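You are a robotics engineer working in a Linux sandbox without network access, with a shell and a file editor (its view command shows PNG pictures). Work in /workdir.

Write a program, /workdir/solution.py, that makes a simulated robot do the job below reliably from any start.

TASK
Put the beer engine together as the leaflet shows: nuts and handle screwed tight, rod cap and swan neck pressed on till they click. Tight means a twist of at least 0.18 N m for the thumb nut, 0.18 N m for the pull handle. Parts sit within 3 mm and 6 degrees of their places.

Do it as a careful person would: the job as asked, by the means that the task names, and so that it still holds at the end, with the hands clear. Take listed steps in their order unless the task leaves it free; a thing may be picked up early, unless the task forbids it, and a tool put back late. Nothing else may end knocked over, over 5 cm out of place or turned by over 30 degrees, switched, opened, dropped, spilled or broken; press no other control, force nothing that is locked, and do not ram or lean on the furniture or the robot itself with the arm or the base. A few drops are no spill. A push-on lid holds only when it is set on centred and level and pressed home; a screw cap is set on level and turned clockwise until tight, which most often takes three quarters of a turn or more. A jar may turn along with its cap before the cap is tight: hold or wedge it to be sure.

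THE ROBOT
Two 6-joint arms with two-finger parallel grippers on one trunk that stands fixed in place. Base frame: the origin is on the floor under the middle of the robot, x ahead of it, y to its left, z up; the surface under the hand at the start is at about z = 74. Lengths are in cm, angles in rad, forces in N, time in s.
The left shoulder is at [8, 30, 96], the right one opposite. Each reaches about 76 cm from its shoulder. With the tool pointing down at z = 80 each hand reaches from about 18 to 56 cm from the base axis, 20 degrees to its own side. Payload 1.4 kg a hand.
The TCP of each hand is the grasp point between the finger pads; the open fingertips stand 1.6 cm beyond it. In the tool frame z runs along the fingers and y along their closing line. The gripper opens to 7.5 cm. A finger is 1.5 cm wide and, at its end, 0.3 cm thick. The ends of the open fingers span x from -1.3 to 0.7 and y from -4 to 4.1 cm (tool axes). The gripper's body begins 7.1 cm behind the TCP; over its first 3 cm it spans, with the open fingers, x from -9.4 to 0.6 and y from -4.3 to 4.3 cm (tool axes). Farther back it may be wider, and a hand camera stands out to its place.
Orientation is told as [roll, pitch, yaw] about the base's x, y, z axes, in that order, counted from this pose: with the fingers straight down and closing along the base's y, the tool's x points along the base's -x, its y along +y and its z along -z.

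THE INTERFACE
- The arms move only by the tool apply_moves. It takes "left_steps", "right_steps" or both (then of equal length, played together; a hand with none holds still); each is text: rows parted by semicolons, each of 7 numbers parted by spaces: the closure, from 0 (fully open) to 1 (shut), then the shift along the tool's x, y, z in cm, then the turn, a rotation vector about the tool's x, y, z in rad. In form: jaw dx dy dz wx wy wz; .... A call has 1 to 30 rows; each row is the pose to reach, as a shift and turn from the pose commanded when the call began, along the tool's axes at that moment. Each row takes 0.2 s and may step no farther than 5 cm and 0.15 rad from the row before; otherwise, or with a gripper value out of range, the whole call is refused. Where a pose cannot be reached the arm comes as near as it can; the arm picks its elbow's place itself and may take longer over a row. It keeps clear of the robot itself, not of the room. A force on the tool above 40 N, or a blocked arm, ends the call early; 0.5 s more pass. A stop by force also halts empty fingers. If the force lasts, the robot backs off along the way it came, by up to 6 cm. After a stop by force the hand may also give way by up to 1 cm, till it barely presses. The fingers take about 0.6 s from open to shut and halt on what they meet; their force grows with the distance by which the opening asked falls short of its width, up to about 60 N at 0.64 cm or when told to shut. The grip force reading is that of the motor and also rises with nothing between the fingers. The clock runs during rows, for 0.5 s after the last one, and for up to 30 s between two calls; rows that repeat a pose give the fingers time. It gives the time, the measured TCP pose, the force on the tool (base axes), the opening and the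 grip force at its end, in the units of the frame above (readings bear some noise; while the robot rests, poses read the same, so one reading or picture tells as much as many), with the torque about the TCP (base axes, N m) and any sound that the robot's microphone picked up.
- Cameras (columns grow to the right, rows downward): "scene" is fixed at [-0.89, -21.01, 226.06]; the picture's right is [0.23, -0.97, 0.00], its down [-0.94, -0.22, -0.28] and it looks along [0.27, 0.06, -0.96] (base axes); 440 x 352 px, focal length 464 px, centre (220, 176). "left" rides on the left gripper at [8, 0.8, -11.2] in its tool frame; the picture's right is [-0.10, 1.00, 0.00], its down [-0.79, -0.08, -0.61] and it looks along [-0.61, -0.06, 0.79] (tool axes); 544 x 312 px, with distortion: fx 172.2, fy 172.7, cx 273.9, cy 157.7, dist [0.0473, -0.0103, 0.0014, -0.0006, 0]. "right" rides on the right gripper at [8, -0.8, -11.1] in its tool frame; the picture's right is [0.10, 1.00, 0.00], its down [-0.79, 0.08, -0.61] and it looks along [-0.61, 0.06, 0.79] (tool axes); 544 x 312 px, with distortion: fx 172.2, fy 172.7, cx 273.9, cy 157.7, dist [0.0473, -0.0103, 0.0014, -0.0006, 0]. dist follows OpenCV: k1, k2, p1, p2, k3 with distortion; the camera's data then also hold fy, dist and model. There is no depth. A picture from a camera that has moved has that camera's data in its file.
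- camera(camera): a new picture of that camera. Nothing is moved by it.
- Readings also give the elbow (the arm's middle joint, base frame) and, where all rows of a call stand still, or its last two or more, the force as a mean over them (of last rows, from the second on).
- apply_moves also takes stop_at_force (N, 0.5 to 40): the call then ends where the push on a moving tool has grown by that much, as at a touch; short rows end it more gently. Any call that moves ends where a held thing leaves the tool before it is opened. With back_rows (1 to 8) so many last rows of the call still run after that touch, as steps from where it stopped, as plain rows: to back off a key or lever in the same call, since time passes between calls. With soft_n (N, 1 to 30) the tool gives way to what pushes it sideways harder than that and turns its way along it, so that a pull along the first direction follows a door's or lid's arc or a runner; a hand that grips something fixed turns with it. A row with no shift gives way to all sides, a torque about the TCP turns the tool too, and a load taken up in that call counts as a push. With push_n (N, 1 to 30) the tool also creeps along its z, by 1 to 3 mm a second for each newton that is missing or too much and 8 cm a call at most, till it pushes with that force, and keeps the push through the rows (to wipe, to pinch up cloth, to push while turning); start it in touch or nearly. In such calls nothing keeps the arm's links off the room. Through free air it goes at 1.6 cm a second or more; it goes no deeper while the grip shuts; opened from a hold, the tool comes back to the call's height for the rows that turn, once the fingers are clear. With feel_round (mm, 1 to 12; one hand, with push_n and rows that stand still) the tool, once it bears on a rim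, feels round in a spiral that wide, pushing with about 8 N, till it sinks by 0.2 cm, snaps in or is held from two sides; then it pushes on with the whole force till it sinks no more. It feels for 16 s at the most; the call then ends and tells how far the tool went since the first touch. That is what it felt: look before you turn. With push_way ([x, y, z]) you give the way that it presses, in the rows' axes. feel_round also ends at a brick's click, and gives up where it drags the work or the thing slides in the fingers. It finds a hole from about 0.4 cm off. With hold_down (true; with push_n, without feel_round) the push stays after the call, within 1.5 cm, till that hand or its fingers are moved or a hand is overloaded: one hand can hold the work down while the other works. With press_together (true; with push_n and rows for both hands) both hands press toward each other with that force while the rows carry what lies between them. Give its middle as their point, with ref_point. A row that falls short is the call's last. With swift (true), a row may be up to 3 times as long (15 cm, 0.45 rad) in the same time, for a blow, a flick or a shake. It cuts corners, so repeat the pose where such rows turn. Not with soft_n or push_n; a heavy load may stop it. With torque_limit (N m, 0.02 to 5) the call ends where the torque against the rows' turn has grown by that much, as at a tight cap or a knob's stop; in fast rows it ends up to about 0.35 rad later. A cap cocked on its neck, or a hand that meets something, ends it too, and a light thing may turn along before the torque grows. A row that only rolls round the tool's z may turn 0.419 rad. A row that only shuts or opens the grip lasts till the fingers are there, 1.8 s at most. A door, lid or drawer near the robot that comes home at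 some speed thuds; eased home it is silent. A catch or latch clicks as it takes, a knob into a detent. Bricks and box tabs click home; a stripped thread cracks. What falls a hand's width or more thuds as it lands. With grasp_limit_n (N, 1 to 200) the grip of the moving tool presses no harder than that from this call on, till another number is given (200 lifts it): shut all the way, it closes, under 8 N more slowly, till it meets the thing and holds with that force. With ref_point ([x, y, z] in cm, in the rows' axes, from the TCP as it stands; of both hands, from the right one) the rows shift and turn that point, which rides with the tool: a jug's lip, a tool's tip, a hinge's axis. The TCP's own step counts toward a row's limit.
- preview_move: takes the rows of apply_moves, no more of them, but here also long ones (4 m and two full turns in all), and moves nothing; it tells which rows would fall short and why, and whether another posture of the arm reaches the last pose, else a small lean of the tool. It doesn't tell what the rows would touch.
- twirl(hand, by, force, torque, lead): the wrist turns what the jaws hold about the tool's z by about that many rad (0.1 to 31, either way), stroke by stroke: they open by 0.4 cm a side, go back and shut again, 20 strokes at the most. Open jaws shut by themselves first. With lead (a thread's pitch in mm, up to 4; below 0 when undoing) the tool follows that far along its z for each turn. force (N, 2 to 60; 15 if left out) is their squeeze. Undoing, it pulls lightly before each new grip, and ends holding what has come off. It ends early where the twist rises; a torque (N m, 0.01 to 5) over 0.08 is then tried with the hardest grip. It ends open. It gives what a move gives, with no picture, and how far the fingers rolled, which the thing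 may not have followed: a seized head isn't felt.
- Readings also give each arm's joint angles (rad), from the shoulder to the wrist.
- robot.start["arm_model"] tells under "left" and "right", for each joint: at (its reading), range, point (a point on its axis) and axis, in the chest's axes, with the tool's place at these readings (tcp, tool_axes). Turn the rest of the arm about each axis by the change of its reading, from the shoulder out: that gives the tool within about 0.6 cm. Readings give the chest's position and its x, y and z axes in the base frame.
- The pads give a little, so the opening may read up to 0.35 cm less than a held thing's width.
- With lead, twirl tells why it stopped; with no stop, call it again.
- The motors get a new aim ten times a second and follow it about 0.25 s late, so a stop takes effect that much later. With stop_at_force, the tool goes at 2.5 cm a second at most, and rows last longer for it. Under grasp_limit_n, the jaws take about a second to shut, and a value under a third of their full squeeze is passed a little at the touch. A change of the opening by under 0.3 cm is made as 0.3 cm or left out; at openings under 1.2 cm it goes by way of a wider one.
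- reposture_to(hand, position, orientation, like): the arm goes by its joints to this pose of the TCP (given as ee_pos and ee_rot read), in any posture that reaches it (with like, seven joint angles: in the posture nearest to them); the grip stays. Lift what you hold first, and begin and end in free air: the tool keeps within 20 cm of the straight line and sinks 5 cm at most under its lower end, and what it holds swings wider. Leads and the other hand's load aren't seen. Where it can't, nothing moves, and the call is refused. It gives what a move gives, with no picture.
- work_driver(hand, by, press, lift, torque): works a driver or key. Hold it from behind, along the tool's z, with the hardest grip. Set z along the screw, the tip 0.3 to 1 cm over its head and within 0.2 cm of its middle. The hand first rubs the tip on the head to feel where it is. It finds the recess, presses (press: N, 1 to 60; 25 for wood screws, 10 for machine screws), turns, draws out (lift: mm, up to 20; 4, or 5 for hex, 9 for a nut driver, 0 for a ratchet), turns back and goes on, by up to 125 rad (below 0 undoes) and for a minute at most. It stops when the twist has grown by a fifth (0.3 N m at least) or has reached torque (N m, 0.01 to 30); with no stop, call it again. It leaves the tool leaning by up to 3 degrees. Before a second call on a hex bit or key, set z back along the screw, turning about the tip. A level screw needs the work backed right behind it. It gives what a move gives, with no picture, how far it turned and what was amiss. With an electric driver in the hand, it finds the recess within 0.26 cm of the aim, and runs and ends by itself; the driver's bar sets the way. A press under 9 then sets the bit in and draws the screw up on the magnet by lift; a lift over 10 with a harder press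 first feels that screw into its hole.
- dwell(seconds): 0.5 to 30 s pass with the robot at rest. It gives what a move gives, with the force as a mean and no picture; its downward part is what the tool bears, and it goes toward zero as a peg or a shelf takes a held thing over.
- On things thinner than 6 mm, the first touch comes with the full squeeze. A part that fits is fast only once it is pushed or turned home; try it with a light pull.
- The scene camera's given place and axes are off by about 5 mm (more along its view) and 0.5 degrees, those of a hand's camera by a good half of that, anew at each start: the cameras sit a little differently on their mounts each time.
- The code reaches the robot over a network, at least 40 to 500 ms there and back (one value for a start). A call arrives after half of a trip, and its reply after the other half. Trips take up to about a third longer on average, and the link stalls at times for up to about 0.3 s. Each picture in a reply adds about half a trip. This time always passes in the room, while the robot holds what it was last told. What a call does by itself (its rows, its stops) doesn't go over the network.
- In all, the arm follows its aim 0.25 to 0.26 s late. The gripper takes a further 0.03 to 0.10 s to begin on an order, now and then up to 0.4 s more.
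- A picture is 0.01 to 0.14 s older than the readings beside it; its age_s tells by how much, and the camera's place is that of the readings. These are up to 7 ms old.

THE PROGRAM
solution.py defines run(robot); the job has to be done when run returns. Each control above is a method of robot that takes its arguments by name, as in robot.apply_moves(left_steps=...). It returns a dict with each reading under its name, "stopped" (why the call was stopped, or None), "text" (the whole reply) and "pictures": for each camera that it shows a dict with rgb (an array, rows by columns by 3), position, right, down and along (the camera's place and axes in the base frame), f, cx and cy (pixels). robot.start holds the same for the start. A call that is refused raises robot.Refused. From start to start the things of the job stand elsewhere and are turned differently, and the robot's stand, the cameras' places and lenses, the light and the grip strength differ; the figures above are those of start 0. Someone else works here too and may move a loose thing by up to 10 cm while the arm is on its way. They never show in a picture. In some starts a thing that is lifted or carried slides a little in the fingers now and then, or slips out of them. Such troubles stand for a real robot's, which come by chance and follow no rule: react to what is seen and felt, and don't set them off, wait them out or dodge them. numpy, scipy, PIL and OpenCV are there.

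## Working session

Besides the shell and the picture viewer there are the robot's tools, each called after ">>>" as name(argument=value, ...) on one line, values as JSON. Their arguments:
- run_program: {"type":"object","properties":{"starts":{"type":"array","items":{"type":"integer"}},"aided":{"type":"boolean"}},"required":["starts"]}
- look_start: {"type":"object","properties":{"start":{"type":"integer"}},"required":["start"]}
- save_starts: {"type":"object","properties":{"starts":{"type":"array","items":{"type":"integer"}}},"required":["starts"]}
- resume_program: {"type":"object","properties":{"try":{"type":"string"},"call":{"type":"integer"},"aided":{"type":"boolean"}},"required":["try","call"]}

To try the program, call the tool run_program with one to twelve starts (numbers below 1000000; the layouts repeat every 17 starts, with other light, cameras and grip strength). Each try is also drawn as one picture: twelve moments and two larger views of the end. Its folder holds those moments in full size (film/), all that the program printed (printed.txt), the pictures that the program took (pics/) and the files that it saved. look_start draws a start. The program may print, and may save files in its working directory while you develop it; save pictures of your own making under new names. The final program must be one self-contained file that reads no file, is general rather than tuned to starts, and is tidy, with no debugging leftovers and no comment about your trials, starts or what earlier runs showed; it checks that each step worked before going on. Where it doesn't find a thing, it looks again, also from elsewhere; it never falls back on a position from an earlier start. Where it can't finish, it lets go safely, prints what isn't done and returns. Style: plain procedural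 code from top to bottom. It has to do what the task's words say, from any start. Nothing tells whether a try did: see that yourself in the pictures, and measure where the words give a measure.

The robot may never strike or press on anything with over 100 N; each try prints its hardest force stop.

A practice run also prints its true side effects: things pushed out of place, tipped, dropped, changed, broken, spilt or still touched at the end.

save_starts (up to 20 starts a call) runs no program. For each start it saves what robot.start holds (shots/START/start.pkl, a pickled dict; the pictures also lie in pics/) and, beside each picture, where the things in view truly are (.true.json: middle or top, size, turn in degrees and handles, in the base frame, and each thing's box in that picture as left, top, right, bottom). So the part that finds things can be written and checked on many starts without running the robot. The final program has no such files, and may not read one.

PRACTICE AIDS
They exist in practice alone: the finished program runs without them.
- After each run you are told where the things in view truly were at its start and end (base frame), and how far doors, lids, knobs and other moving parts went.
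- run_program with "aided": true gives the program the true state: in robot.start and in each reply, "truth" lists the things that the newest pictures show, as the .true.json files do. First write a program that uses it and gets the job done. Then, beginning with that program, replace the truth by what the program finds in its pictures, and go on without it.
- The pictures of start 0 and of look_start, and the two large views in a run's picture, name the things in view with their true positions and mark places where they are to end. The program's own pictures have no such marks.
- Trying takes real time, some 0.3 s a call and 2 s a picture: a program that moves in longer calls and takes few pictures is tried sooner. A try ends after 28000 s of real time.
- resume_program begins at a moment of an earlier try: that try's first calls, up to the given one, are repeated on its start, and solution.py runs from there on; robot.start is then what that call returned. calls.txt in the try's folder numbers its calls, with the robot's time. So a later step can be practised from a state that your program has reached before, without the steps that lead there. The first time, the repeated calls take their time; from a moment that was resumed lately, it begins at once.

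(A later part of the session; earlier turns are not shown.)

```bash
cd /workdir && cat src/40_models.py src/50_hand.py src/60_robot.py
```

```text
# ---------------------------------------------------------------- the things of the job

WHITE, RED, BLUE, GREEN, BRASS, BLACK, STEEL, GLASS, WOOD, MAROON = range(10)
SIDEWAYS = spin(EX, 90 * DEG)
ROUND = spin(EZ, np.arange(72) * 5 * DEG)
POST, STUD, OUTLET, TRAY = 8.55, 4.32, -4.58, -11.29


def loop(corners):
    return [line(a, b) for a, b in zip(corners, corners[1:] + corners[:1])]


def base_shape():
    post = shift(POST)
    solids = (box(-17.45, 12.48, -5.91, 5.91, 0, 2.07, MAROON) + disc(2.25, 2.07, 3.52, STEEL, bore=0.6)
              + box(-2.51, 2.51, -2.27, 2.27, 2.07, 2.93, BRASS, post)
              + box(-2.15, 2.15, -1.87, 1.87, 2.93, 13.4, BLACK, post)
              + box(-19.77, -17.45, -1.09, 1.09, 0, 0.2, BRASS) + box(12.48, 14.8, -1.09, 1.09, 0, 0.2, BRASS))
    marks = loop([(0, -5.96, 0.29), (6.5, -5.96, 0.29), (6.5, -5.96, 1.57), (0, -5.96, 1.57)])
    for side in (-1, 1):
        solids += disc(0.29, 2.07, 12.61, STEEL, shift(y=side * STUD))
        solids += box(-1.98, 1.98, side * 1.28, side * 1.96, 13.4, 15.88, BRASS, post)
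        marks += [circle(0.49, shift(POST, side * y, 14.74) @ SIDEWAYS) for y in (1.28, 1.96)]
        for end in (-1, 1):
            corner = shift(TRAY + end * 5.13, side * 2.91)
            solids += box(0, end * 0.3, side * 0.3, -side * 1.37, 2.07, 2.69, BRASS, corner)
            solids += box(0, -end * 1.37, 0, side * 0.3, 2.07, 2.69, BRASS, corner)
    return shape(solids, marks)


def head_shape():
    solids = (box(-2.79, 2.79, -5.49, 5.49, 0, 1.38, BLACK) + box(-3.7, -2.79, -1.1, 1.1, 0, 1.38, BLACK)
              + disc(1.18, 0, 2.5, BRASS, shift(OUTLET), bore=0.62))
    holes = [circle(0.75, shift(z=1.38))] + [circle(0.35, shift(0, side * STUD, 1.38)) for side in (-1, 1)]
    return shape(solids, holes)


def rocker_shape():
    solids = (box(-2.15, 2.15, -1.2, 1.2, 0, 2.35, STEEL) + box(-9.75, -2.15, -0.97, 0.97, 0, 0.82, STEEL)
              + box(-0.72, 0.72, -0.72, 0.72, 2.35, 3.5, STEEL) + disc(0.3, 3.5, 5.15, STEEL))
    holes = [circle(0.48, shift(0, side * 1.2, 1.35) @ SIDEWAYS) for side in (-1, 1)]
    return shape(solids, holes + [circle(0.43, shift(-POST, 0, 0.82))])


def neck_shape():
    bow = [(3.22 * np.cos(a) - 3.22, 0, 12.8 + 3.22 * np.sin(a)) for a in np.linspace(0, np.pi, 11)]
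    return shape(disc(0.88, 1.8, 3.62, STEEL) + pipe([(0, 0, 3.62)] + bow + [(-6.44, 0, 9.6)], 0.49, STEEL)
                 + disc(0.76, 8.2, 9.6, WHITE, shift(-6.44)) + disc(0.55, 0, 1.8, STEEL))


def clip_shape():
    rims = [circle(3.48, shift(0, y, 4.35) @ SIDEWAYS, 1.14) for y in (-3.2, -2.84)]
    square = loop([(-0.79, -0.79, 0.8), (0.79, -0.79, 0.8), (0.79, 0.79, 0.8), (-0.79, 0.79, 0.8)])
    oval = [s for z, r in ((3.65, 3.23), (4.35, 3.45), (5.05, 3.23))
            for y0, y1, colour in ((2.86, 3.1, BRASS), (3.1, 3.18, GREEN))
            for s in disc(r, y0, y1, colour, shift(z=z) @ SIDEWAYS)]
    return shape(disc(1.5, 0, 0.8, BRASS) + box(-1, 1, -2.84, -1.1, 0, 0.9, BRASS), rims + square, oval)


def handle_shape():
    grip = [(1.16, 3.8), (1.1, 5.2), (1.18, 6.7), (1.48, 9.7), (1.63, 11.2), (1.81, 12.7), (1.73, 14.2), (1.43, 16.3)]
    knob = [(1.46, 16.7), (0.65, 17.5), (0.89, 18.1), (0.74, 18.65), (0.3, 18.95)]
    return shape(disc(1.49, 0, 1.95, BRASS) + disc(1.49, 1.95, 2.5, BRASS, top=1.18, rims=(0, 1))
                 + disc(1.18, 2.5, 3.8, BRASS, top=1.37, rims=(0, 1)) + lathe(grip, BLACK)
                 + disc(1.46, 16.3, 16.7, BRASS) + lathe(knob, BRASS))


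def board_shape():
    rails = [s for x in (-8.2, -5) for s in box(x - 0.3, x + 0.3, -3.4, 3.4, 2, 2.78, WOOD)]
    return shape(box(-11, 11, -6, 6, 0, 2, WOOD) + rails + box(0, 3, 0.7, 1.5, 2, 2.37, WOOD))


def tipped(*angles):
    """The directions that point up in a round part that is tipped by these degrees."""
    return [np.array([np.sin(a * DEG), 0, np.cos(a * DEG)]) for a in angles]


def on_axis(*heights):
    return [(0, 0, z) for z in heights]


def model(body, sites, ups, spins=ROUND, squeeze=40):
    """A kind of part.

    Sites are the places to grip it: closing line, width, worth and points. Ups are the directions
    that may point up when it lies on the table. Spins are the turns that leave it looking the same.
    """
    rests = pose(axes=[upright_to(up).T for up in ups])
    sides = outline(body, np.array([0, 1e3, 0]))[0]
    rests[:, 2, 3] = -carry(rests, sides)[..., 2].min(1)
    return SimpleNamespace(shape=body, sites=sites, rests=rests, spins=spins, squeeze=squeeze, grips={},
                           middle=(sides.min(0) + sides.max(0)) / 2, span=np.ptp(sides, axis=0))


KINDS = {
    "sealing ring": model(
        shape(disc(2.9, 0, 0.5, RED, bore=2.37)),
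        [(EY, 0.53, 1, [(0, y, z) for y in (-2.635, 2.635) for z in (0.7, 0.85, 1.0)])], tipped(0), squeeze=15),
    "inlet poppet": model(
        shape(disc(0.56, 0, 1.15, WHITE) + disc(1.4, 1.15, 1.44, WHITE) + disc(0.64, 1.44, 2.62, WHITE)),
        [(EY, 1.28, 1, on_axis(2.1, 2.4, 2.7)), (EY, 2.8, 0.4, on_axis(1.3, 1.6, 2)), (EY, 1.12, 0.8, on_axis(0, 0.4))],
        tipped(0, 54, 124, 180), squeeze=25),
    "pump cylinder": model(
        shape(disc(2.72, 0, 7.5, GLASS, bore=2.33)),
        [(EY, 5.44, 1, on_axis(1, 2.5, 4, 5, 6, 6.8))], tipped(0, 90), squeeze=25),
    "piston": model(
        shape(disc(2.25, 0, 1.5, WHITE) + disc(2.25, 1.5, 1.85, BLACK) + disc(2.25, 1.85, 2.22, WHITE)
              + disc(0.49, 2.22, 9.58, STEEL) + disc(0.35, 9.58, 11.97, STEEL)),
        [(EY, 0.98, 1, on_axis(4.5, 6, 7.5, 8.5)), (EY, 0.7, 0.7, on_axis(11.2))], tipped(0, 101)),
    "cylinder head": model(
        head_shape(),
        [(EX, 5.58, 1, [(0, y, z) for y in (-4.2, -3.2, -2.4, 2.4, 3.2, 4.2) for z in (0.2, 0.7, 1.2)]),
         (EZ, 1.38, 0.6, [(x, y, 0.69) for x in (-2, 0, 2) for y in (-4.5, -2.5, 2.5, 4.5)])],
        [EZ, unit(np.array([-0.15, 0, -1])), -EX, EY, -EY], ROUND[:1], 55),
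    "thumb nut": model(
        shape(disc(0.8, 0, 0.43, BRASS) + disc(1.3, 0.43, 1.58, BRASS, bore=0.28)),
        [(EY, 2.6, 1, on_axis(0.3, 0.7, 1.0, 1.3, 1.6))], tipped(0, 90, 180)),
    "gland bush": model(
        shape(disc(0.7, 0, 0.98, BLUE, bore=0.52) + disc(1.2, 0.98, 2.19, BLUE, bore=0.52)),
        [(EY, 2.4, 1, on_axis(0.8, 1.2, 1.6, 2.0))], tipped(0, 90, 180)),
    "rocker arm": model(
        rocker_shape(),
        [(EX, 1.44, 0.8, on_axis(3.0, 3.5, 3.8)), (EX, 4.3, 1, on_axis(1.6, 2.0, 2.4)),
         (EY, 2.4, 1, on_axis(1.2, 1.8)), (EY, 1.94, 0.7, [(-3.8, 0, z) for z in (0.4, 1.0)]),
         (EZ, 0.82, 0.6, [(-3.8, y, 0.41) for y in (-0.3, 0.3)])],
        [EZ, EY, -EY], ROUND[:1], 55),
    "rod cap": model(
        shape(disc(0.94, 0, 1.42, RED) + disc(0.94, 1.42, 1.8, RED, top=0.36, rims=(0, 0))),
        [(EY, 1.88, 1, on_axis(0.4, 0.8, 1.1, 1.4))], tipped(0, 90, 160), squeeze=55),
    "pivot pin": model(
        shape(disc(0.39, 0, 4.35, STEEL) + disc(0.86, 4.35, 6.15, BRASS)),
        [(EY, 1.64, 1, on_axis(5.0, 5.4, 5.8)), (EY, 0.78, 0.4, on_axis(2.6))], tipped(90, 84, 180)),
    "drip catcher": model(
        shape(box(-5, 5, -2.8, 2.8, 0, 1.95, STEEL)),
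        [(EY, 5.6, 1, [(x, 0, z) for x in (-3.5, -2, 0, 2, 3.5) for z in (1.3, 1.9)]),
         (EZ, 1.95, 0.6, [(x, y, 0.97) for x in (-3, 0, 3) for y in (-2, 2)])],
        [EZ, EY, -EY], ROUND[::36], 30),
    "swan neck": model(
        neck_shape(), [(axis, 0.98, 1, on_axis(6, 8.5, 11)) for axis in ROUND[:36:3, :3, 0]], [EY, -EY], ROUND[:1], 55),
    "pump clip": model(
        clip_shape(),
        [(EY, 0.36, 1, [(x, -3.02, z) for x, z in ((0, 6.8), (-1.6, 6.2), (1.6, 6.2), (-2.2, 4.6), (2.2, 4.6))]),
         (EX, 6.88, 0.4, [(0, -3.02, 4.35)]), (EX, 3.0, 0.5, on_axis(0.4, 1.0))],
        [EZ, EY, unit(np.array([0, -0.85, -0.5]))], ROUND[:1]),
    "pull handle": model(
        handle_shape(), [(EY, 3.6, 1, on_axis(13.0)), (EY, 2.92, 0.6, on_axis(16.5)), (EY, 2.98, 0.6, on_axis(1.2))],
        tipped(0, 88), squeeze=55),
}
BASE = base_shape()
PEG_BOARD = board_shape()
PARTS_BLOCK = shape(box(-10, 10, -7.5, 7.5, 0, 2, WOOD))


# ---------------------------------------------------------------- the hands

OPEN = 7.5
LOWEST = np.array([-2.0, -1.53, 0.42, -1.53, -1.53, -2.05])
HIGHEST = np.array([2.0, 2.05, 3.0, 1.53, 1.53, 2.05])
LIMBS = {1: [(0, 0, z, 4.2) for z in (9, 15, 21, 26)],
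         2: [(-4, 0, 2, 4)] + [(-6, 0, z, 3.8) for z in (6, 11, 16, 20.5, 24.5)],
         3: [(0, 0, 3, 3.6), (0, 0, 7.4, 3.2), (-3.5, 0, 7.4, 3.3), (-7, 0, 7.4, 3.3)]}


def finger_section(z):
    """Front, back and thickness of a finger at this place along the tool's z."""
    levels = (-7, -5, -4, -2, -0.8, 1.55)
    return (np.interp(z, levels, (0.65, 0.65, 0.65, 0.65, 0.65, 0.47)),
            np.interp(z, levels, (-9.4, -5.5, -4.37, -3.1, -2.32, -0.59)),
            np.interp(z, levels, (2.3, 2.29, 1.86, 1.0, 0.61, 0.36)))


def hand_balls(mount):
    """Balls that fill a hand, as x, y, z, radius and the side that they go to when the jaws open."""
    rows, z = [], 1.4
    while z > -6.6:
        front, back, thick = finger_section(z)
        r = thick / 2
        spots = np.linspace(back + 0.85 * r, front - 0.85 * r, int((front - back - thick) / (1.4 * r)) + 2)
        rows += [(x, side * r, z, r, side) for x in spots for side in (-1, 1)]
        z -= 1.4 * r
    rows += [(x, y, -8.6, 1.85, 0) for x in np.linspace(-8, -0.8, 5) for y in np.linspace(-2.9, 2.9, 4)]
    rows += [(-4.4, 0, z, 3.3, 0) for z in (-12, -15, -18)]
    camera = mount[:3, 3] - 0.9 * mount[:3, 2]
    rows += [(*camera, 1.5, 0)] + [(*(camera + s * ((-2, 0, -13) - camera)), 0.8, 0) for s in (0.25, 0.45, 0.65)]
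    return np.array(rows)


def hand_solids(width, mount):
    solids = box(-9.4, 0.65, -4.4, 4.4, -6, -10, BLACK) + disc(3, -20, -10, BLACK, shift(-4.4))
    levels = (1.6, 0.8, 0, -1, -2, -3, -4, -5, -6)
    for side in (-1, 1):
        for z0, z1 in zip(levels, levels[1:]):
            front, back, thick = finger_section(z1)
            solids += box(back, front, side * width / 2, side * (width / 2 + thick), z0, z1, BLACK)
    camera = mount @ shift(z=-1.2)
    return solids + box(-1.1, 1.1, -1.1, 1.1, -1, 1, BLACK, camera) + pipe([camera[:3, 3], (-2, 0, -13)], 0.5, BLACK)


def finger_shape(width):
    """The edges of the fingers that the hand's own camera sees."""
    marks = []
    for side in (-1, 1):
        outer = [(x, side * (width / 2 + thick), z) for x, thick, z in
                 ((0.47, 0.36, 1.55), (0.65, 0.61, -0.8), (0.65, 1.0, -2), (0.65, 2.29, -5))]
        inner = [(x, side * (width / 2 + thick), z) for x, thick, z in
                 ((-4.37, 0, -4), (-2.47, 0, -1), (-0.59, 0, 1.55), (0.47, 0, 1.55), (0.74, 0.22, -5))]
        marks += [line(a, b) for chain in (outer, inner) for a, b in zip(chain, chain[1:])]
        marks.append(line((-1.2, side * width / 2, -5.89), (0.4, side * width / 2, -5.89)))
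    return shape([], marks, box(-1, 0, -1, 1, -14, -13, BLACK))


def jaw_balls(arm, width):
    """The hand's balls in the tool's frame, for one or many openings."""
    return arm.balls[:, :3] + np.multiply.outer(np.asarray(width) / 2, arm.balls[:, 4:] * EY)


def limb_balls(arm, q):
    frames = links(arm.side, q)
    centres = [carry(arm.stand @ frames[k], np.array(rows)[:, :3]) for k, rows in LIMBS.items()]
    return np.concatenate(centres, -2), np.array([row[3] for rows in LIMBS.values() for row in rows])


def grips(kind, arm):
    """The ways to hold a kind of part: tool poses in the part's frame, widths and worth."""
    if arm.side in kind.grips:
        return kind.grips[arm.side]
    pad = np.array([(x, 0, z) for z in np.arange(1.45, -2, -0.12)
                    for x in np.arange(finger_section(z)[0] - 0.1, finger_section(z)[1] + 0.1, -0.12)])
    tilts = spin(EY, -np.r_[-180:20:10, 20:70:5, 70:180:10] * DEG) @ pose(axes=DOWN)
    hands = (tilts[:, None] @ pose([(0.2, 0, -0.7), (0.1, 0, -1.15)])).reshape(-1, 4, 4)
    found = []
    for closing, width, worth, points in kind.sites:
        frames = pose(axes=[upright_to(sign * closing) for sign in (1, -1)]) @ SIDEWAYS
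        if closing[2] == 0:
            frames = spin(EZ, np.arctan2(-closing[0], closing[1]) + np.array([0, np.pi]))
        frames = frames[:1] if len(kind.spins) > 2 else frames
        G = (pose(points)[:, None, None] @ frames[:, None] @ hands).reshape(-1, 4, 4)
        G = G[gaps(kind.shape, carry(G, jaw_balls(arm, width + 0.3)), arm.balls[:, 3], 0.2) > 0.03]
        hold = np.ones(len(G))
        for side in (-1, 1):
            spots = carry(G, pad + side * width / 2 * EY)
            touch = gaps(kind.shape, spots.reshape(-1, 1, 3), 0, 0.1).reshape(len(G), len(pad)) < 0.025
            count = touch.sum(1) + 1e-6
            spread = touch @ np.sum(pad ** 2, 1) / count - np.sum((touch @ pad / count[:, None]) ** 2, 1)
            hold = np.minimum(hold, (count > 5) * np.sqrt(np.sqrt(np.abs(spread)) / 0.45))
        found.append((G[hold > 0], np.full(np.sum(hold > 0), width), worth * hold[hold > 0]))
    kind.grips[arm.side] = [np.concatenate(column) for column in zip(*found)]
    return kind.grips[arm.side]


# ---------------------------------------------------------------- the robot

world = SimpleNamespace()


class Trouble(Exception):
    """A step did not go as planned."""


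def new_arm(side, start):
    """An arm's record. Its true joints are the read ones plus offsets, and its true base is the stand."""
    read = read_pose(start, side)
    told = inverse(read) @ prepare(start["pictures"][side]).T
    return SimpleNamespace(side=side, read=read, home=read, aim=read, lag=np.zeros(6), jaw=0.0, width=OPEN, load=None,
                           told=told, mount=told, offsets=np.zeros(6), base=np.eye(4), stand=np.eye(4),
                           balls=hand_balls(told))


def read_pose(reply, side):
    return pose(reply[side + "_ee_pos"], Rotation.from_euler("xyz", reply[side + "_ee_rot"]).as_matrix() @ DOWN)


def other(arm):
    return world.arms[arm.side == "left"]


def angles(arm, T):
    """The true joint angles that put the tool at true poses."""
    return joints(arm.side, inverse(arm.stand) @ T)


def tool_at(arm, q):
    return arm.stand @ links(arm.side, q)[-1]


def now(arm):
    """The true pose of the tool."""
    return tool_at(arm, joints(arm.side, arm.read) + arm.offsets)


def slack(arm, q):
    """How far true joint angles are from the ends of their ranges; negative out of reach."""
    q = q - arm.offsets
    return np.nan_to_num(np.minimum(q - LOWEST, HIGHEST - q).min(-1), nan=-1)


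def miss(A, B):
    """The shift and turn, in base axes, that take the pose A to B."""
    return np.r_[B[:3, 3] - A[:3, 3], Rotation.from_matrix(B[:3, :3] @ A[:3, :3].T).as_rotvec()]


def call(name, **arguments):
    try:
        reply = getattr(world.robot, name)(**arguments)
    except world.robot.Refused as refusal:
        raise Trouble(f"the robot refused: {refusal}")
    for arm in world.arms:
        if arm.side + "_ee_pos" in reply:
            arm.read, arm.width = read_pose(reply, arm.side), reply[arm.side + "_width"]
            arm.force, arm.torque = np.array(reply[arm.side + "_force"]), np.array(reply[arm.side + "_torque"])
    return reply


def play_rows(arm, aims, **options):
    """Runs the commanded pose through the aims; gives the last reply."""
    chain = np.concatenate([arm.aim[None], aims])
    steps = untwist(inverse(chain[:-1]) @ chain[1:])
    counts = np.maximum(length(steps[:, :3]) / 4.9, length(steps[:, 3:]) / 0.147).astype(int) + 1
    aims = np.concatenate([between(A, B, np.arange(1, n + 1) / n) for A, B, n in zip(chain, chain[1:], counts)])
    for batch in np.array_split(aims, (len(aims) + 29) // 30):
        rows = [" ".join(f"{v:.5f}" for v in (arm.jaw, *row)) for row in untwist(inverse(arm.aim) @ batch)]
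        reply = call("apply_moves", **{arm.side + "_steps": "; ".join(rows)}, **options)
        arm.aim = batch[-1]
        if reply["stopped"] or "push_n" in options or "soft_n" in options or "out of reach" in reply["text"]:
            arm.aim, arm.lag = arm.read, np.zeros(6)
            break
    return reply


def send(arm, poses, **options):
    """Runs the tool through true poses, a row for each."""
    q = angles(arm, np.reshape(poses, (-1, 4, 4))) - arm.offsets
    if np.isnan(q).any():
        raise Trouble(f"the {arm.side} arm cannot reach")
    aims = links(arm.side, q)[-1]
    return play_rows(arm, pose(aims[:, :3, 3] + arm.lag[:3], turn(arm.lag[3:]) @ aims[:, :3, :3]), **options)


def glide(arm, T, step=1.5, **options):
    """Moves the tool straight to a true pose, by at most the step in each row."""
    way = miss(now(arm), T)
    n = int(max(length(way[:3]), 15 * length(way[3:])) / step) + 1
    return send(arm, between(now(arm), T, np.arange(1, n + 1) / n), **options)


def settle(arm, T, within=0.06, rounds=2):
    """Takes up the joints' friction and sag until the readings put the tool at the pose."""
    for _ in range(rounds):
        error = miss(now(arm), T)
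        if length(error[:3]) < within and length(error[3:]) < within / 8:
            break
        arm.lag = np.clip(arm.lag + 0.7 * error, -np.repeat([1.2, 0.04], 3), np.repeat([1.2, 0.04], 3))
        send(arm, T)


def set_jaws(arm, width, **options):
    arm.jaw = float(np.clip(1 - width / OPEN, 0, 1))
    return play_rows(arm, arm.aim[None], **options)


def arm_body(arm, T=None):
    """The solids of a hand and of its arm, with the tool at T or where it stands."""
    T = now(arm) if T is None else T
    limbs = [s for c, r in zip(*limb_balls(arm, angles(arm, T))) for s in disc(r, -0.8 * r, 0.8 * r, BLACK, pose(c))]
    return [(shape([], unseen=hand_solids(arm.width, arm.mount)), T), (shape([], unseen=limbs), np.eye(4))]


def look(arm, picture=None):
    """A new picture of the hand's camera, at its calibrated place."""
    view = prepare(picture or call("camera", camera=arm.side)["pictures"][arm.side])
    arm.read = view.read = view.T @ inverse(arm.told)
    view.arm, view.tool = arm, now(arm)
    view.T = view.tool @ arm.mount
    view.hands = arm_body(arm)[:1] + arm_body(other(arm))
    return view
```

```bash
cd /workdir && cat src/70_plan.py src/75_calibrate.py src/80_handle.py
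```

```text
# ---------------------------------------------------------------- planning moves

ROOM = shape([], unseen=box(-40, 160, -160, 160, TABLE - 40, TABLE, WOOD) + box(-30, 15, -45, 45, TABLE, 88, BLACK)
             + box(-30, 10, -18, 18, 88, 140, BLACK))


def scenery(*without):
    """The (shape, pose) pairs of everything on the table but the given things and what the hands hold."""
    skipped = [id(thing) for thing in without + tuple(arm.load for arm in world.arms)]
    return [(BASE, world.engine)] + [(thing.shape, thing.T) for thing in world.things if id(thing) not in skipped]


def obstacles(*without, arm=None):
    """What a move has to keep clear of; with an arm given, the other arm counts too."""
    return gather([(ROOM, np.eye(4))] + scenery(*without) + (arm_body(other(arm)) if arm else []))


def part_balls(body):
    """Balls, as x, y, z and radius, that cover a part."""
    thin = body.flanks[body.flanks[:, 6] < 1]
    rims = np.vstack([outline(body, eye)[0] for eye in 1e3 * np.eye(3)[:2]])
    rims = rims[np.unique(np.round(rims / 0.9), axis=0, return_index=True)[1]]
    return np.vstack([np.column_stack([rims, np.full(len(rims), 0.1)]), thin[::3][:, [0, 1, 2, 6]]])


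def clearance(arm, q, width, body, load=None, most=2.5):
    """How far the arm stays from the solids at each set of true joint angles."""
    tool = tool_at(arm, q)
    least = gaps(body, carry(tool, jaw_balls(arm, width)), arm.balls[:, 3], most)
    least = np.minimum(least, gaps(body, *limb_balls(arm, q), most))
    if load:
        balls = part_balls(load.shape)
        least = np.minimum(least, gaps(body, carry(tool @ load.in_hand, balls[:, :3]), balls[:, 3], most))
    return least


def ease(arm, T, width, body, wanted=0.6):
    """From 0 to 1, how well the tool can stand at each of the poses."""
    q = angles(arm, T)
    free = slack(arm, q)
    good, out = np.flatnonzero(free > 0.02), np.zeros(len(T))
    if len(good):
        gap = clearance(arm, q[good], np.broadcast_to(width, len(T))[good], body, most=wanted)
        out[good] = np.sqrt(np.minimum(free[good] / 0.25, 1) * np.clip((gap - 0.08) / (wanted - 0.08), 0, 1))
    return out


def pace(A, B):
    """The way between poses, with turns counted as the distance that the hand's body goes."""
    way = untwist(inverse(A) @ B)
    return np.maximum(length(way[..., :3]), 25 * length(way[..., 3:]))


def way_points(arm, start, goal):
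    """Joint angles of the start, the goal, and poses that a way between them might pass."""
    poses = [start, goal]
    for end in (start, goal):
        inward = unit((arm.home[:3, 3] - (20, 0, 0) - end[:3, 3]) * (1, 1, 0))
        poses += [pose(up * EZ + back * inward) @ end for up in (0, 4, 9, 16, 24) for back in (0, 6, 14) if up + back]
        poses += [end @ shift(z=-back) for back in (3, 7, 13)]
    chance = np.random.default_rng(1)
    for middle in between(start, goal, chance.uniform(0, 1, 40)):
        place = middle[:3, 3] + chance.uniform((-18, -12, 2), (2, 12, 28))
        poses.append(pose(place, turn(chance.normal(0, 0.2, 3)) @ middle[:3, :3]))
    return angles(arm, np.array(poses + [arm.home]))


def route(arm, goal, width):
    """Tool poses, one for each row, along a way to the goal that keeps clear; None if there is none."""
    body, q = obstacles(arm=arm), way_points(arm, now(arm), goal)
    if slack(arm, q[1]) < 0:
        return None
    q = np.vstack([q[:2], q[2:][slack(arm, q[2:]) > 0.03]])
    gap = clearance(arm, q, width, body, arm.load)
    ends = tool_at(arm, q[:2])

    def needed(T):
        return np.min([np.minimum(min(gap[k], 1) - 0.15 + 0.2 * pace(T, ends[k]), 2) for k in (0, 1)], 0)

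    q = q[gap >= needed(tool_at(arm, q))]
    poses = tool_at(arm, q)
    far = pace(np.repeat(poses, len(q), 0), np.tile(poses, (len(q), 1, 1))).reshape(len(q), -1)
    cost, legs = far + 6, {}
    while True:
        total, before = dijkstra(cost, indices=1, return_predecessors=True)
        if np.isinf(total[0]):
            return None
        chain = [0]
        while chain[-1] != 1:
            chain.append(before[chain[-1]])
        for i, j in zip(chain, chain[1:]):
            if (i, j) not in legs:
                passed = np.linspace(q[i], q[j], int(far[i, j] / 0.9) + 3)
                legs[i, j] = tool_at(arm, passed), clearance(arm, passed, width, body, arm.load)
                if np.any(legs[i, j][1] < needed(legs[i, j][0])):
                    cost[i, j] = cost[j, i] = np.inf
                    break
        else:
            return np.concatenate([paced(*legs[leg], arm.load) for leg in zip(chain, chain[1:])])


def paced(poses, gap, loaded):
    """Picks rows from closely spaced poses, the shorter the nearer they come to things."""
    step = np.clip(1.2 + 1.3 * gap[1:], 1.2, 3.2 if loaded else 4.4)
    time = np.r_[0, np.cumsum(pace(poses[:-1], poses[1:]) / step + 1e-6)]
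    n = int(time[-1]) + 1
    return poses[np.unique(np.searchsorted(time, np.arange(1, n + 1) / n * time[-1] - 1e-9))]


def travel(arm, goal, width=None):
    """Takes the tool to a pose by a way that keeps clear, and sets the opening of an empty hand."""
    rows = route(arm, goal, arm.width if width is None else max(width, arm.width))
    if rows is None and park(other(arm)):
        rows = route(arm, goal, arm.width)
    if rows is None:
        raise Trouble(f"no clear way for the {arm.side} arm")
    if width is not None:
        arm.jaw = 1 - width / OPEN
    arm.lag = np.zeros(6)
    reply = send(arm, rows)
    if reply["stopped"] or pace(now(arm), goal) > 3:
        raise Trouble(f"the {arm.side} arm was stopped: {reply['stopped']}")


def park(arm):
    """Takes an arm out of the way, high at its own side; tells whether it moved."""
    goal = pose((24, 38 * SIDE[arm.side], 106), turn(0.4 * SIDE[arm.side] * EZ) @ turn(-0.3 * EY) @ DOWN)
    rows = route(arm, goal, arm.width) if pace(now(arm), goal) > 3 else None
    if rows is not None:
        send(arm, rows)
    return rows is not None


# ---------------------------------------------------------------- planning grips

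def narrow(score, check):
    """Lowers each positive score to what the check gives for its index."""
    alive = np.flatnonzero(score > 0)
    if len(alive):
        score[alive] = np.minimum(score[alive], check(alive))
    return score


def stands(arm, part, places, chosen, rise, wider, thin=1):
    """For each place of the part and each chosen grip, how well the hand can hold it there and bring it there.

    Rise is the shift by which the part leaves its place, and the jaws open by wider to let go. Gives the
    scores, the tool poses, and the shifts by which the open hand backs off, each for the best spin of the part.
    """
    G, widths, _ = (column[chosen] for column in grips(part.kind, arm))
    spins = part.kind.spins[::thin] if len(part.kind.spins) > 2 else part.kind.spins
    grid = (len(places), len(G), len(spins))
    tools = (places[:, None, None] @ spins @ G[:, None]).reshape(-1, 4, 4)
    place, grip, _ = np.unravel_index(np.arange(len(tools)), grid)
    shut, wide, around = widths[grip], np.minimum(widths[grip] + wider, OPEN), obstacles(part)
    corners = [(0, 0, 1.4), (-9, 4, -7), (-9, -4, -7), arm.mount[:3, 3], (0, 0, -16)]
    score = 1.0 * (carry(tools, corners)[..., 2].min(1) > TABLE)
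    narrow(score, lambda i: ease(arm, tools[i], wide[i], around))
    for share in np.linspace(1, 0, int(length(rise) / 1.5) + 1, endpoint=False):
        narrow(score, lambda i: ease(arm, pose(share * rise) @ tools[i], shut[i], around))

    def backing(i, way):
        backed = pose(way[i]) @ tools[i]
        local = carry(inverse(places[place[i]]) @ backed, jaw_balls(arm, wide[i]))
        return ease(arm, backed, wide[i], around) * (gaps(part.shape, local, arm.balls[:, 3], 0.2) > 0.12)

    backs = np.stack([-3.5 * tools[:, :3, 2], 3.5 * unit(EZ - 0.4 * tools[:, :3, 2])])
    ways = np.stack([score, 0.95 * score])
    for scores, back in zip(ways, backs):
        for share in (1, 0.25, 0.6):
            narrow(scores, lambda i: backing(i, share * back))
    roomy = ways.max(0) * (1 + 0.05 * np.clip(slack(arm, angles(arm, tools)), 0, 1))
    best = roomy.reshape(grid).argmax(2) + grid[2] * np.arange(grid[0] * grid[1]).reshape(grid[:2])
    return roomy[best], tools[best], backs[ways.argmax(0)[best], best]


def free_spots(part):
    """Places on the table, left, middle and right, with the most room for putting a part down."""
    body, spots = gather(scenery(part)), []
    for y in (24, 0, -24):
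        grid = np.array([(x, y + dy, TABLE + 1.5) for x in range(31, 50, 2) for dy in range(-12, 13, 2)])
        room = gaps(body, grid[:, None], 0, 12) - length(part.kind.span[:2]) / 2
        best = np.argmax(np.minimum(room, 5) - 0.08 * length(grid[:, :2] - (39, y)))
        if room[best] > 1:
            spots.append((*grid[best, :2], TABLE))
    return spots


def plan_move(part, seats, rise, wider, rate=None):
    """The next move of a part toward its seat: straight there, or to a spot where it can be gripped anew.

    Seats are (pose, worth) pairs. The rate may judge the tool poses at the seat further.
    """
    kind, poses = part.kind, np.array([T for T, _ in seats])
    lift = (part.sunk + 2.5) * EZ
    options, values, everything = [], {}, slice(None)
    for arm in world.arms:
        worth = grips(kind, arm)[2] * part.luck.get(arm.side, 1)
        take = [column[0] for column in stands(arm, part, part.T[None], everything, lift, 1.4)]
        put = stands(arm, part, poses, everything, rise, wider)
        score = put[0] * np.array([value for _, value in seats])[:, None] * worth
        if rate:
            score *= rate(arm, put[1], score)
        seat, grip = np.unravel_index(np.argmax(score * take[0]), score.shape)
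        values[arm.side] = take, score.max(0), worth
        options.append(((score * take[0])[seat, grip], arm, grip, poses[seat], put[2][seat, grip], True,
                        put[1][seat, grip]))
    ideal = max(seated.max() for _, seated, _ in values.values())
    if max(option[0] for option in options) < 0.35 * ideal:
        options += detours(part, values)
    score, arm, grip, place, back, final, tool = max(options, key=lambda option: option[0])
    if score <= 0:
        raise Trouble(f"no grip brings the {part.name} to its place")
    take, (G, widths, _) = values[arm.side][0], grips(kind, arm)
    return SimpleNamespace(arm=arm, grip=grip, width=widths[grip], take=take[1][grip], approach=take[2][grip], lift=lift,
                           place=tool @ inverse(G[grip]), G=G[grip], back=back, final=final, score=score)


def detours(part, values):
    """For each arm, the best move to a spot on the table from where one or two more moves reach the seat."""
    kind, places, steady = part.kind, [], []
    for number, rest in enumerate(kind.rests):
        upright = len(kind.spins) > 2 and abs(rest[2, 2]) > 0.99
        for spot in free_spots(part):
            for yaw in ROUND[::72 if upright else 4]:
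                places.append(pose(spot) @ yaw @ pose(-(rest @ pose(kind.middle))[:3, 3] * (1, 1, 0)) @ rest)
                steady.append(0.5 if number else 1)
    if not places:
        return []
    tables = []
    for arm in world.arms:
        take, seated, worth = values[arm.side]
        chosen = np.unique([np.argsort(-score)[:90] for score in (take[0] * worth, seated)])
        chosen = np.union1d(chosen, np.random.default_rng(2).permutation(np.flatnonzero(worth > 0.5))[:60])
        score, tools, backs = stands(arm, part, np.array(places), chosen, 2.5 * EZ, 1.2, 3)
        tables.append((arm, chosen, score * np.array(steady)[:, None], tools, backs))
    onward = np.max([(score * values[arm.side][1][chosen]).max(1) for arm, chosen, score, _, _ in tables], 0)
    further = [(score * (score * onward[:, None]).max(0) * values[arm.side][2][chosen]).max(1)
               for arm, chosen, score, _, _ in tables]
    onward, options = np.maximum(onward, 0.4 * np.max(further, 0)), []
    for arm, chosen, score, tools, backs in tables:
        take, _, worth = values[arm.side]
        total = 0.5 * score * onward[:, None] * np.sqrt(take[0] * worth)[chosen]
        spot, k = np.unravel_index(total.argmax(), total.shape)
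        options.append((total[spot, k], arm, chosen[k], places[spot], backs[spot, k], False, tools[spot, k]))
    return options


# ---------------------------------------------------------------- planning looks

def viewpoints(arm, focus, ranges, heights, body, rolls=(0,)):
    """Tool poses that keep clear and show the focus beside the fingers, and the camera's places in them."""
    around, up, far, aside, below, roll = (a.ravel() for a in np.meshgrid(
        np.arange(-120, 121, 12) * DEG, np.array(heights) * DEG, ranges, np.array([-40, -20, 0, 20, 40]) * DEG,
        np.array([12, 28]) * DEG, np.array(rolls) * DEG))
    eyes = focus - far[:, None] * np.stack([np.cos(around) * np.cos(up), np.sin(around) * np.cos(up), -np.sin(up)], 1)
    tools = spin(EZ, around + aside) @ spin(EY, up - below - 53 * DEG) @ pose(axes=DOWN) @ spin(EZ, roll)
    tools[:, :3, 3] = eyes - tools[:, :3, :3] @ arm.mount[:3, 3]
    u, v, depth = carry(inverse(tools @ arm.mount), [focus])[:, 0].T
    q = angles(arm, tools)
    good = np.flatnonzero((np.abs(u) < 1.05 * depth) & (v > -0.65 * depth) & (v < -0.1 * depth) & (slack(arm, q) > 0.08))
    good = good[clearance(arm, q[good], OPEN, body, most=2.5) >= 2.4] if len(good) else good
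    return tools[good], eyes[good]


def cover(view, *without):
    """The solids that may hide things in a view."""
    loads = [(arm.load.shape, now(arm) @ arm.load.in_hand) for arm in world.arms
             if arm.load and not any(arm.load is thing for thing in without)]
    body = gather(view.hands + loads + scenery(*without)[any(thing is BASE for thing in without):])
    return subset(body, body.colour != GLASS)


def post_watcher(arm, part, T, worker_poses):
    """Takes an arm to where its camera sees the foot of a part at T from another side than the working hand's."""
    worker = other(arm)
    working = [solid for tool in worker_poses for solid in arm_body(worker, tool)] + [(part.shape, T)]
    points = carry(T, part.shape.edges[:, :3][part.shape.edges[:, 2] < part.shape.edges[:, 2].min() + 2.3])
    points, focus = points[::len(points) // 60 + 1], points.mean(0)
    tools, eyes = viewpoints(arm, focus, (15, 19, 24, 30, 38), (8, 20, 33, 48),
                             gather([(obstacles(part), np.eye(4))] + working))
    hiding = gather(scenery(part) + working[:1])
    hiding = subset(hiding, hiding.colour != GLASS)
    depth = unit(focus - (worker_poses[0] @ worker.mount)[:3, 3])
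    eyes, index = np.unique(eyes.round(3), axis=0, return_inverse=True)
    shown = np.array([np.mean(first_hits(hiding, eye, points).min(0) > 0.98) for eye in eyes])
    worth = (shown * (0.1 + length(np.cross(unit(focus - eyes), depth)) ** 2) / length(focus - eyes))[index.ravel()]
    worth *= 1 - 0.002 * np.minimum(pace(tools, now(arm)), 100)
    for best in np.argsort(-worth)[:30:6]:
        rows = route(arm, tools[best], OPEN)
        if rows is not None:
            arm.jaw = 0.0
            return send(arm, rows)
    raise Trouble(f"no view of the {part.name} from the side")


# ---------------------------------------------------------------- calibration

ARM_DOUBT = np.r_[np.array([0.8, 0.8, 0.8, 3, 3, 3]) * DEG, 0.3, 0.3, 0.3, 0.05, 0.05, 0.05, 0.004, 0.004, 0.004]
ENGINE_DOUBT = np.array([1.5, 1.5, 0, 0, 0, 2.5 * DEG])
SIGHT_DOUBT = np.array([0.13, 0.13, 0.1, 0.005, 0.005, 0.005])


def find_mount(arm, views):
    """Finds how a camera truly sits on its hand from the edges of the fingers."""
    sights = []
    for view in views:
        sights.append((SimpleNamespace(**{**vars(view), "T": arm.told}), None))
    found = fit(sights, finger_shape(OPEN), np.eye(4), arm.told, np.repeat([0.3, 0.005], 3), 4)
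    arm.mount = inverse(found.T) @ arm.told
    arm.balls = hand_balls(arm.mount)


def arm_errors(arm, x):
    """An arm's joint offsets, base and camera shift for one or many sets of standard normal numbers.

    The readings are close to the truth in the arm's home pose, which ties the base to the offsets.
    """
    offsets, base, mount = np.split(x[..., 6:].reshape(x.shape[:-1] + (2, 15))[..., int(arm.side == "right"), :]
                                    * ARM_DOUBT, [6, 9], -1)
    home = links(arm.side, joints(arm.side, arm.home) + offsets)[-1]
    return offsets, pose(base + arm.home[:3, 3] - home[..., :3, 3]), twist(mount)


def engine_from(view, x, engine, mounts):
    """The engine's pose in the frame of the view's camera, by the calibration numbers x."""
    offsets, base, mount = arm_errors(view.arm, x)
    tool = base @ links(view.arm.side, joints(view.arm.side, view.read) + offsets)[-1]
    return inverse(tool @ mounts[view.arm.side] @ mount) @ engine @ twist(x[..., :6] * ENGINE_DOUBT)


def calibrate(views):
    """Finds the engine and the errors of both arms from pictures of the engine; gives how many showed it."""
    engine, mounts = world.engine, {arm.side: arm.mount for arm in world.arms}
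    x, doubt, probes, seen = np.zeros(36), np.eye(36), np.vstack([np.zeros(36), 1e-3 * np.eye(36)]), {}
    for number, view in list(enumerate(views)) * 2:
        guesses = engine_from(view, x + probes, engine, mounts)
        slope = untwist(inverse(guesses[0]) @ guesses[1:]).T / 1e-3
        T = view.T @ guesses[0]
        found = fit([(view, gather(view.hands))], BASE, T, T,
                    np.linalg.cholesky(slope @ doubt @ slope.T + np.diag(SIGHT_DOUBT ** 2)), 5)
        seen.pop(number, None)
        if found.score > 0.3 and found.count > 200:
            seen[number] = inverse(found.T) @ view.T
        for _ in range(3 if seen else 0):
            errors = np.stack([untwist(camera @ engine_from(views[k], x + probes, engine, mounts)) / SIGHT_DOUBT
                               for k, camera in seen.items()], 1)
            errors /= np.sqrt(1 + np.mean(errors[0] ** 2, 1, keepdims=True) / 4 * (len(seen) > 4))
            errors = errors.reshape(len(probes), -1)
            A = (errors[1:] - errors[0]).T / 1e-3
            doubt = np.linalg.inv(A.T @ A + np.eye(36))
            x = x - doubt @ (A.T @ errors[0] + x)
    world.engine = engine @ twist(x[:6] * ENGINE_DOUBT)
    for arm in world.arms:
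        arm.offsets, arm.base, mount = arm_errors(arm, x)
        arm.stand, arm.mount = arm.base, arm.mount @ mount
    return [views[k] for k in seen]


def engine_views(arm, count):
    """Pictures of the engine from high up, with the wrist turned in many ways."""
    tools, eyes = viewpoints(arm, world.engine[:3, 3] + 6 * EZ, (24, 30, 37), (30, 42, 55, 68), obstacles(arm=arm),
                             (-40, 0, 40))
    q = angles(arm, tools) * (2, 1, 1, 1, 1, 0.7)
    near = 1 / length(eyes - world.engine[:3, 3]) ** 2
    chosen = [np.argmax(near / (1 + length(q - np.median(q, 0))))]
    while len(chosen) < count:
        chosen.append(np.argmax(near * length(q[:, None] - q[chosen]).min(1)))
    views = []
    while chosen:
        travel(arm, tools[chosen.pop(np.argmin(pace(tools[chosen], now(arm))))])
        views.append(look(arm))
    return views


# ---------------------------------------------------------------- taking and carrying parts

CAMERA_PLAY = np.array([0.12, 0.12, 0.12, 0.004, 0.004, 0.004])
IN_HAND_PLAY = np.array([0.15, 0.04, 0.15, 0.015, 0.05, 0.015])
SEATED_PLAY = np.array([0.08, 0.08, 0.08, 0.006, 0.006, 0.015])


def centre_of(part):
    return pose(carry(part.T, [part.kind.middle])[0])


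def sight(views, part, doubt):
    """Finds a resting part near where it is thought to be; gives the fit."""
    play = np.array([doubt, doubt, 0.15, 0.008, 0.008, 0.12 * doubt + 0.02])
    if part.sunk:
        play[3:5] = 0.025
    return fit([(view, cover(view, part)) for view in views], part.shape, part.T, centre_of(part), play, 5)


def take(part, move):
    """Looks at a part, grips it as planned and lifts it."""
    arm, wide = move.arm, min(move.width + 1.4, OPEN)
    arm.stand, relative = arm.base, inverse(part.T) @ move.take
    before = pose(move.approach) @ move.take
    above = pose([(*(back * move.approach[:2]), up) for up in (7, 5, 3, 0) for back in (0, 0.6, 1.2)]) @ before
    travel(arm, above[np.argmax(ease(arm, above, wide, obstacles(), 1.5) > 0.5)], wide)
    views = [look(arm)]
    found = sight(views, part, 0.6)
    part.T = found.T
    travel(arm, pose(move.approach) @ part.T @ relative)
    views.append(look(arm))
    found = sight(views, part, 0.2)
    part.T = found.T
    goal = part.T @ relative
    glide(arm, pose(0.25 * move.approach) @ goal)
    settle(arm, pose(0.25 * move.approach) @ goal, 0.12, 1)
    glide(arm, goal)
    settle(arm, goal, 0.08, 1)
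    set_jaws(arm, 0, grasp_limit_n=part.kind.squeeze)
    if not -0.45 < arm.width - move.width < 0.25:
        raise Trouble(f"the hand shut to {arm.width} cm on the {part.name}")
    arm.load, part.in_hand = part, inverse(move.G)
    glide(arm, pose(move.lift) @ goal, 1.2)
    part.sunk = 0


def check_load(arm, view):
    """Finds how the part truly sits in the hand."""
    part = arm.load
    found = fit([(view, cover(view, part))], part.shape, view.tool @ part.in_hand, view.tool, IN_HAND_PLAY, 4)
    part.in_hand = inverse(view.tool) @ found.T
    return found


def measure(arm, support=None):
    """Finds both hands, the held part and what it is to sit on, all against the engine, in two new pictures."""
    part, views = arm.load, [look(arm), look(other(arm))]
    part.T = views[0].tool @ part.in_hand
    frame = pose(part.T[:3, 3])

    def play(slot, T, doubt):
        out = np.zeros((6, 24))
        out[:, 6 * slot:6 * slot + 6] = untwist(inverse(frame) @ moved(frame, T, 1e-3 * np.diag(doubt))).T / 1e-3
        return out

    cameras = [play(slot, view.tool, CAMERA_PLAY) for slot, view in enumerate(views)]
    bodies = [(BASE, BASE, world.engine, 0), (part, part.shape, part.T, cameras[0] + play(2, views[0].tool, IN_HAND_PLAY))]
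    if support:
        bodies.append((support, support.shape, support.T, play(3, centre_of(support), SEATED_PLAY)))
    pairs = [(view, cover(view, thing), body, T, own - camera)
             for view, camera in zip(views, cameras) for thing, body, T, own in bodies]
    found = refine(pairs, frame, np.zeros(24), (5, 3.5, 2.5, 1.6, 1.4))
    for view, camera in zip(views, cameras):
        view.arm.stand = moved(view.arm.stand, frame, camera @ found.x)
        view.T = now(view.arm) @ view.arm.mount
    for thing, _, T, own in bodies[1:]:
        thing.T = moved(T, frame, own @ found.x)
    part.in_hand = inverse(now(arm)) @ part.T
    found.views = views
    return found


def put_down(part, move):
    """Sets the held part on the table and lets go."""
    arm = move.arm
    check_load(arm, look(arm))
    goal = move.place @ inverse(part.in_hand)
    travel(arm, shift(z=2) @ goal)
    glide(arm, shift(z=0.5) @ goal)
    settle(arm, shift(z=0.5) @ goal, 0.12, 1)
    glide(arm, shift(z=-0.1) @ goal, 0.3)
    let_go(arm, move, 1.2)
    part.T = move.place


def let_go(arm, move, wider):
    arm.load = None
    set_jaws(arm, min(move.width + wider, OPEN))
    glide(arm, pose(move.back) @ now(arm), 1.0)
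```

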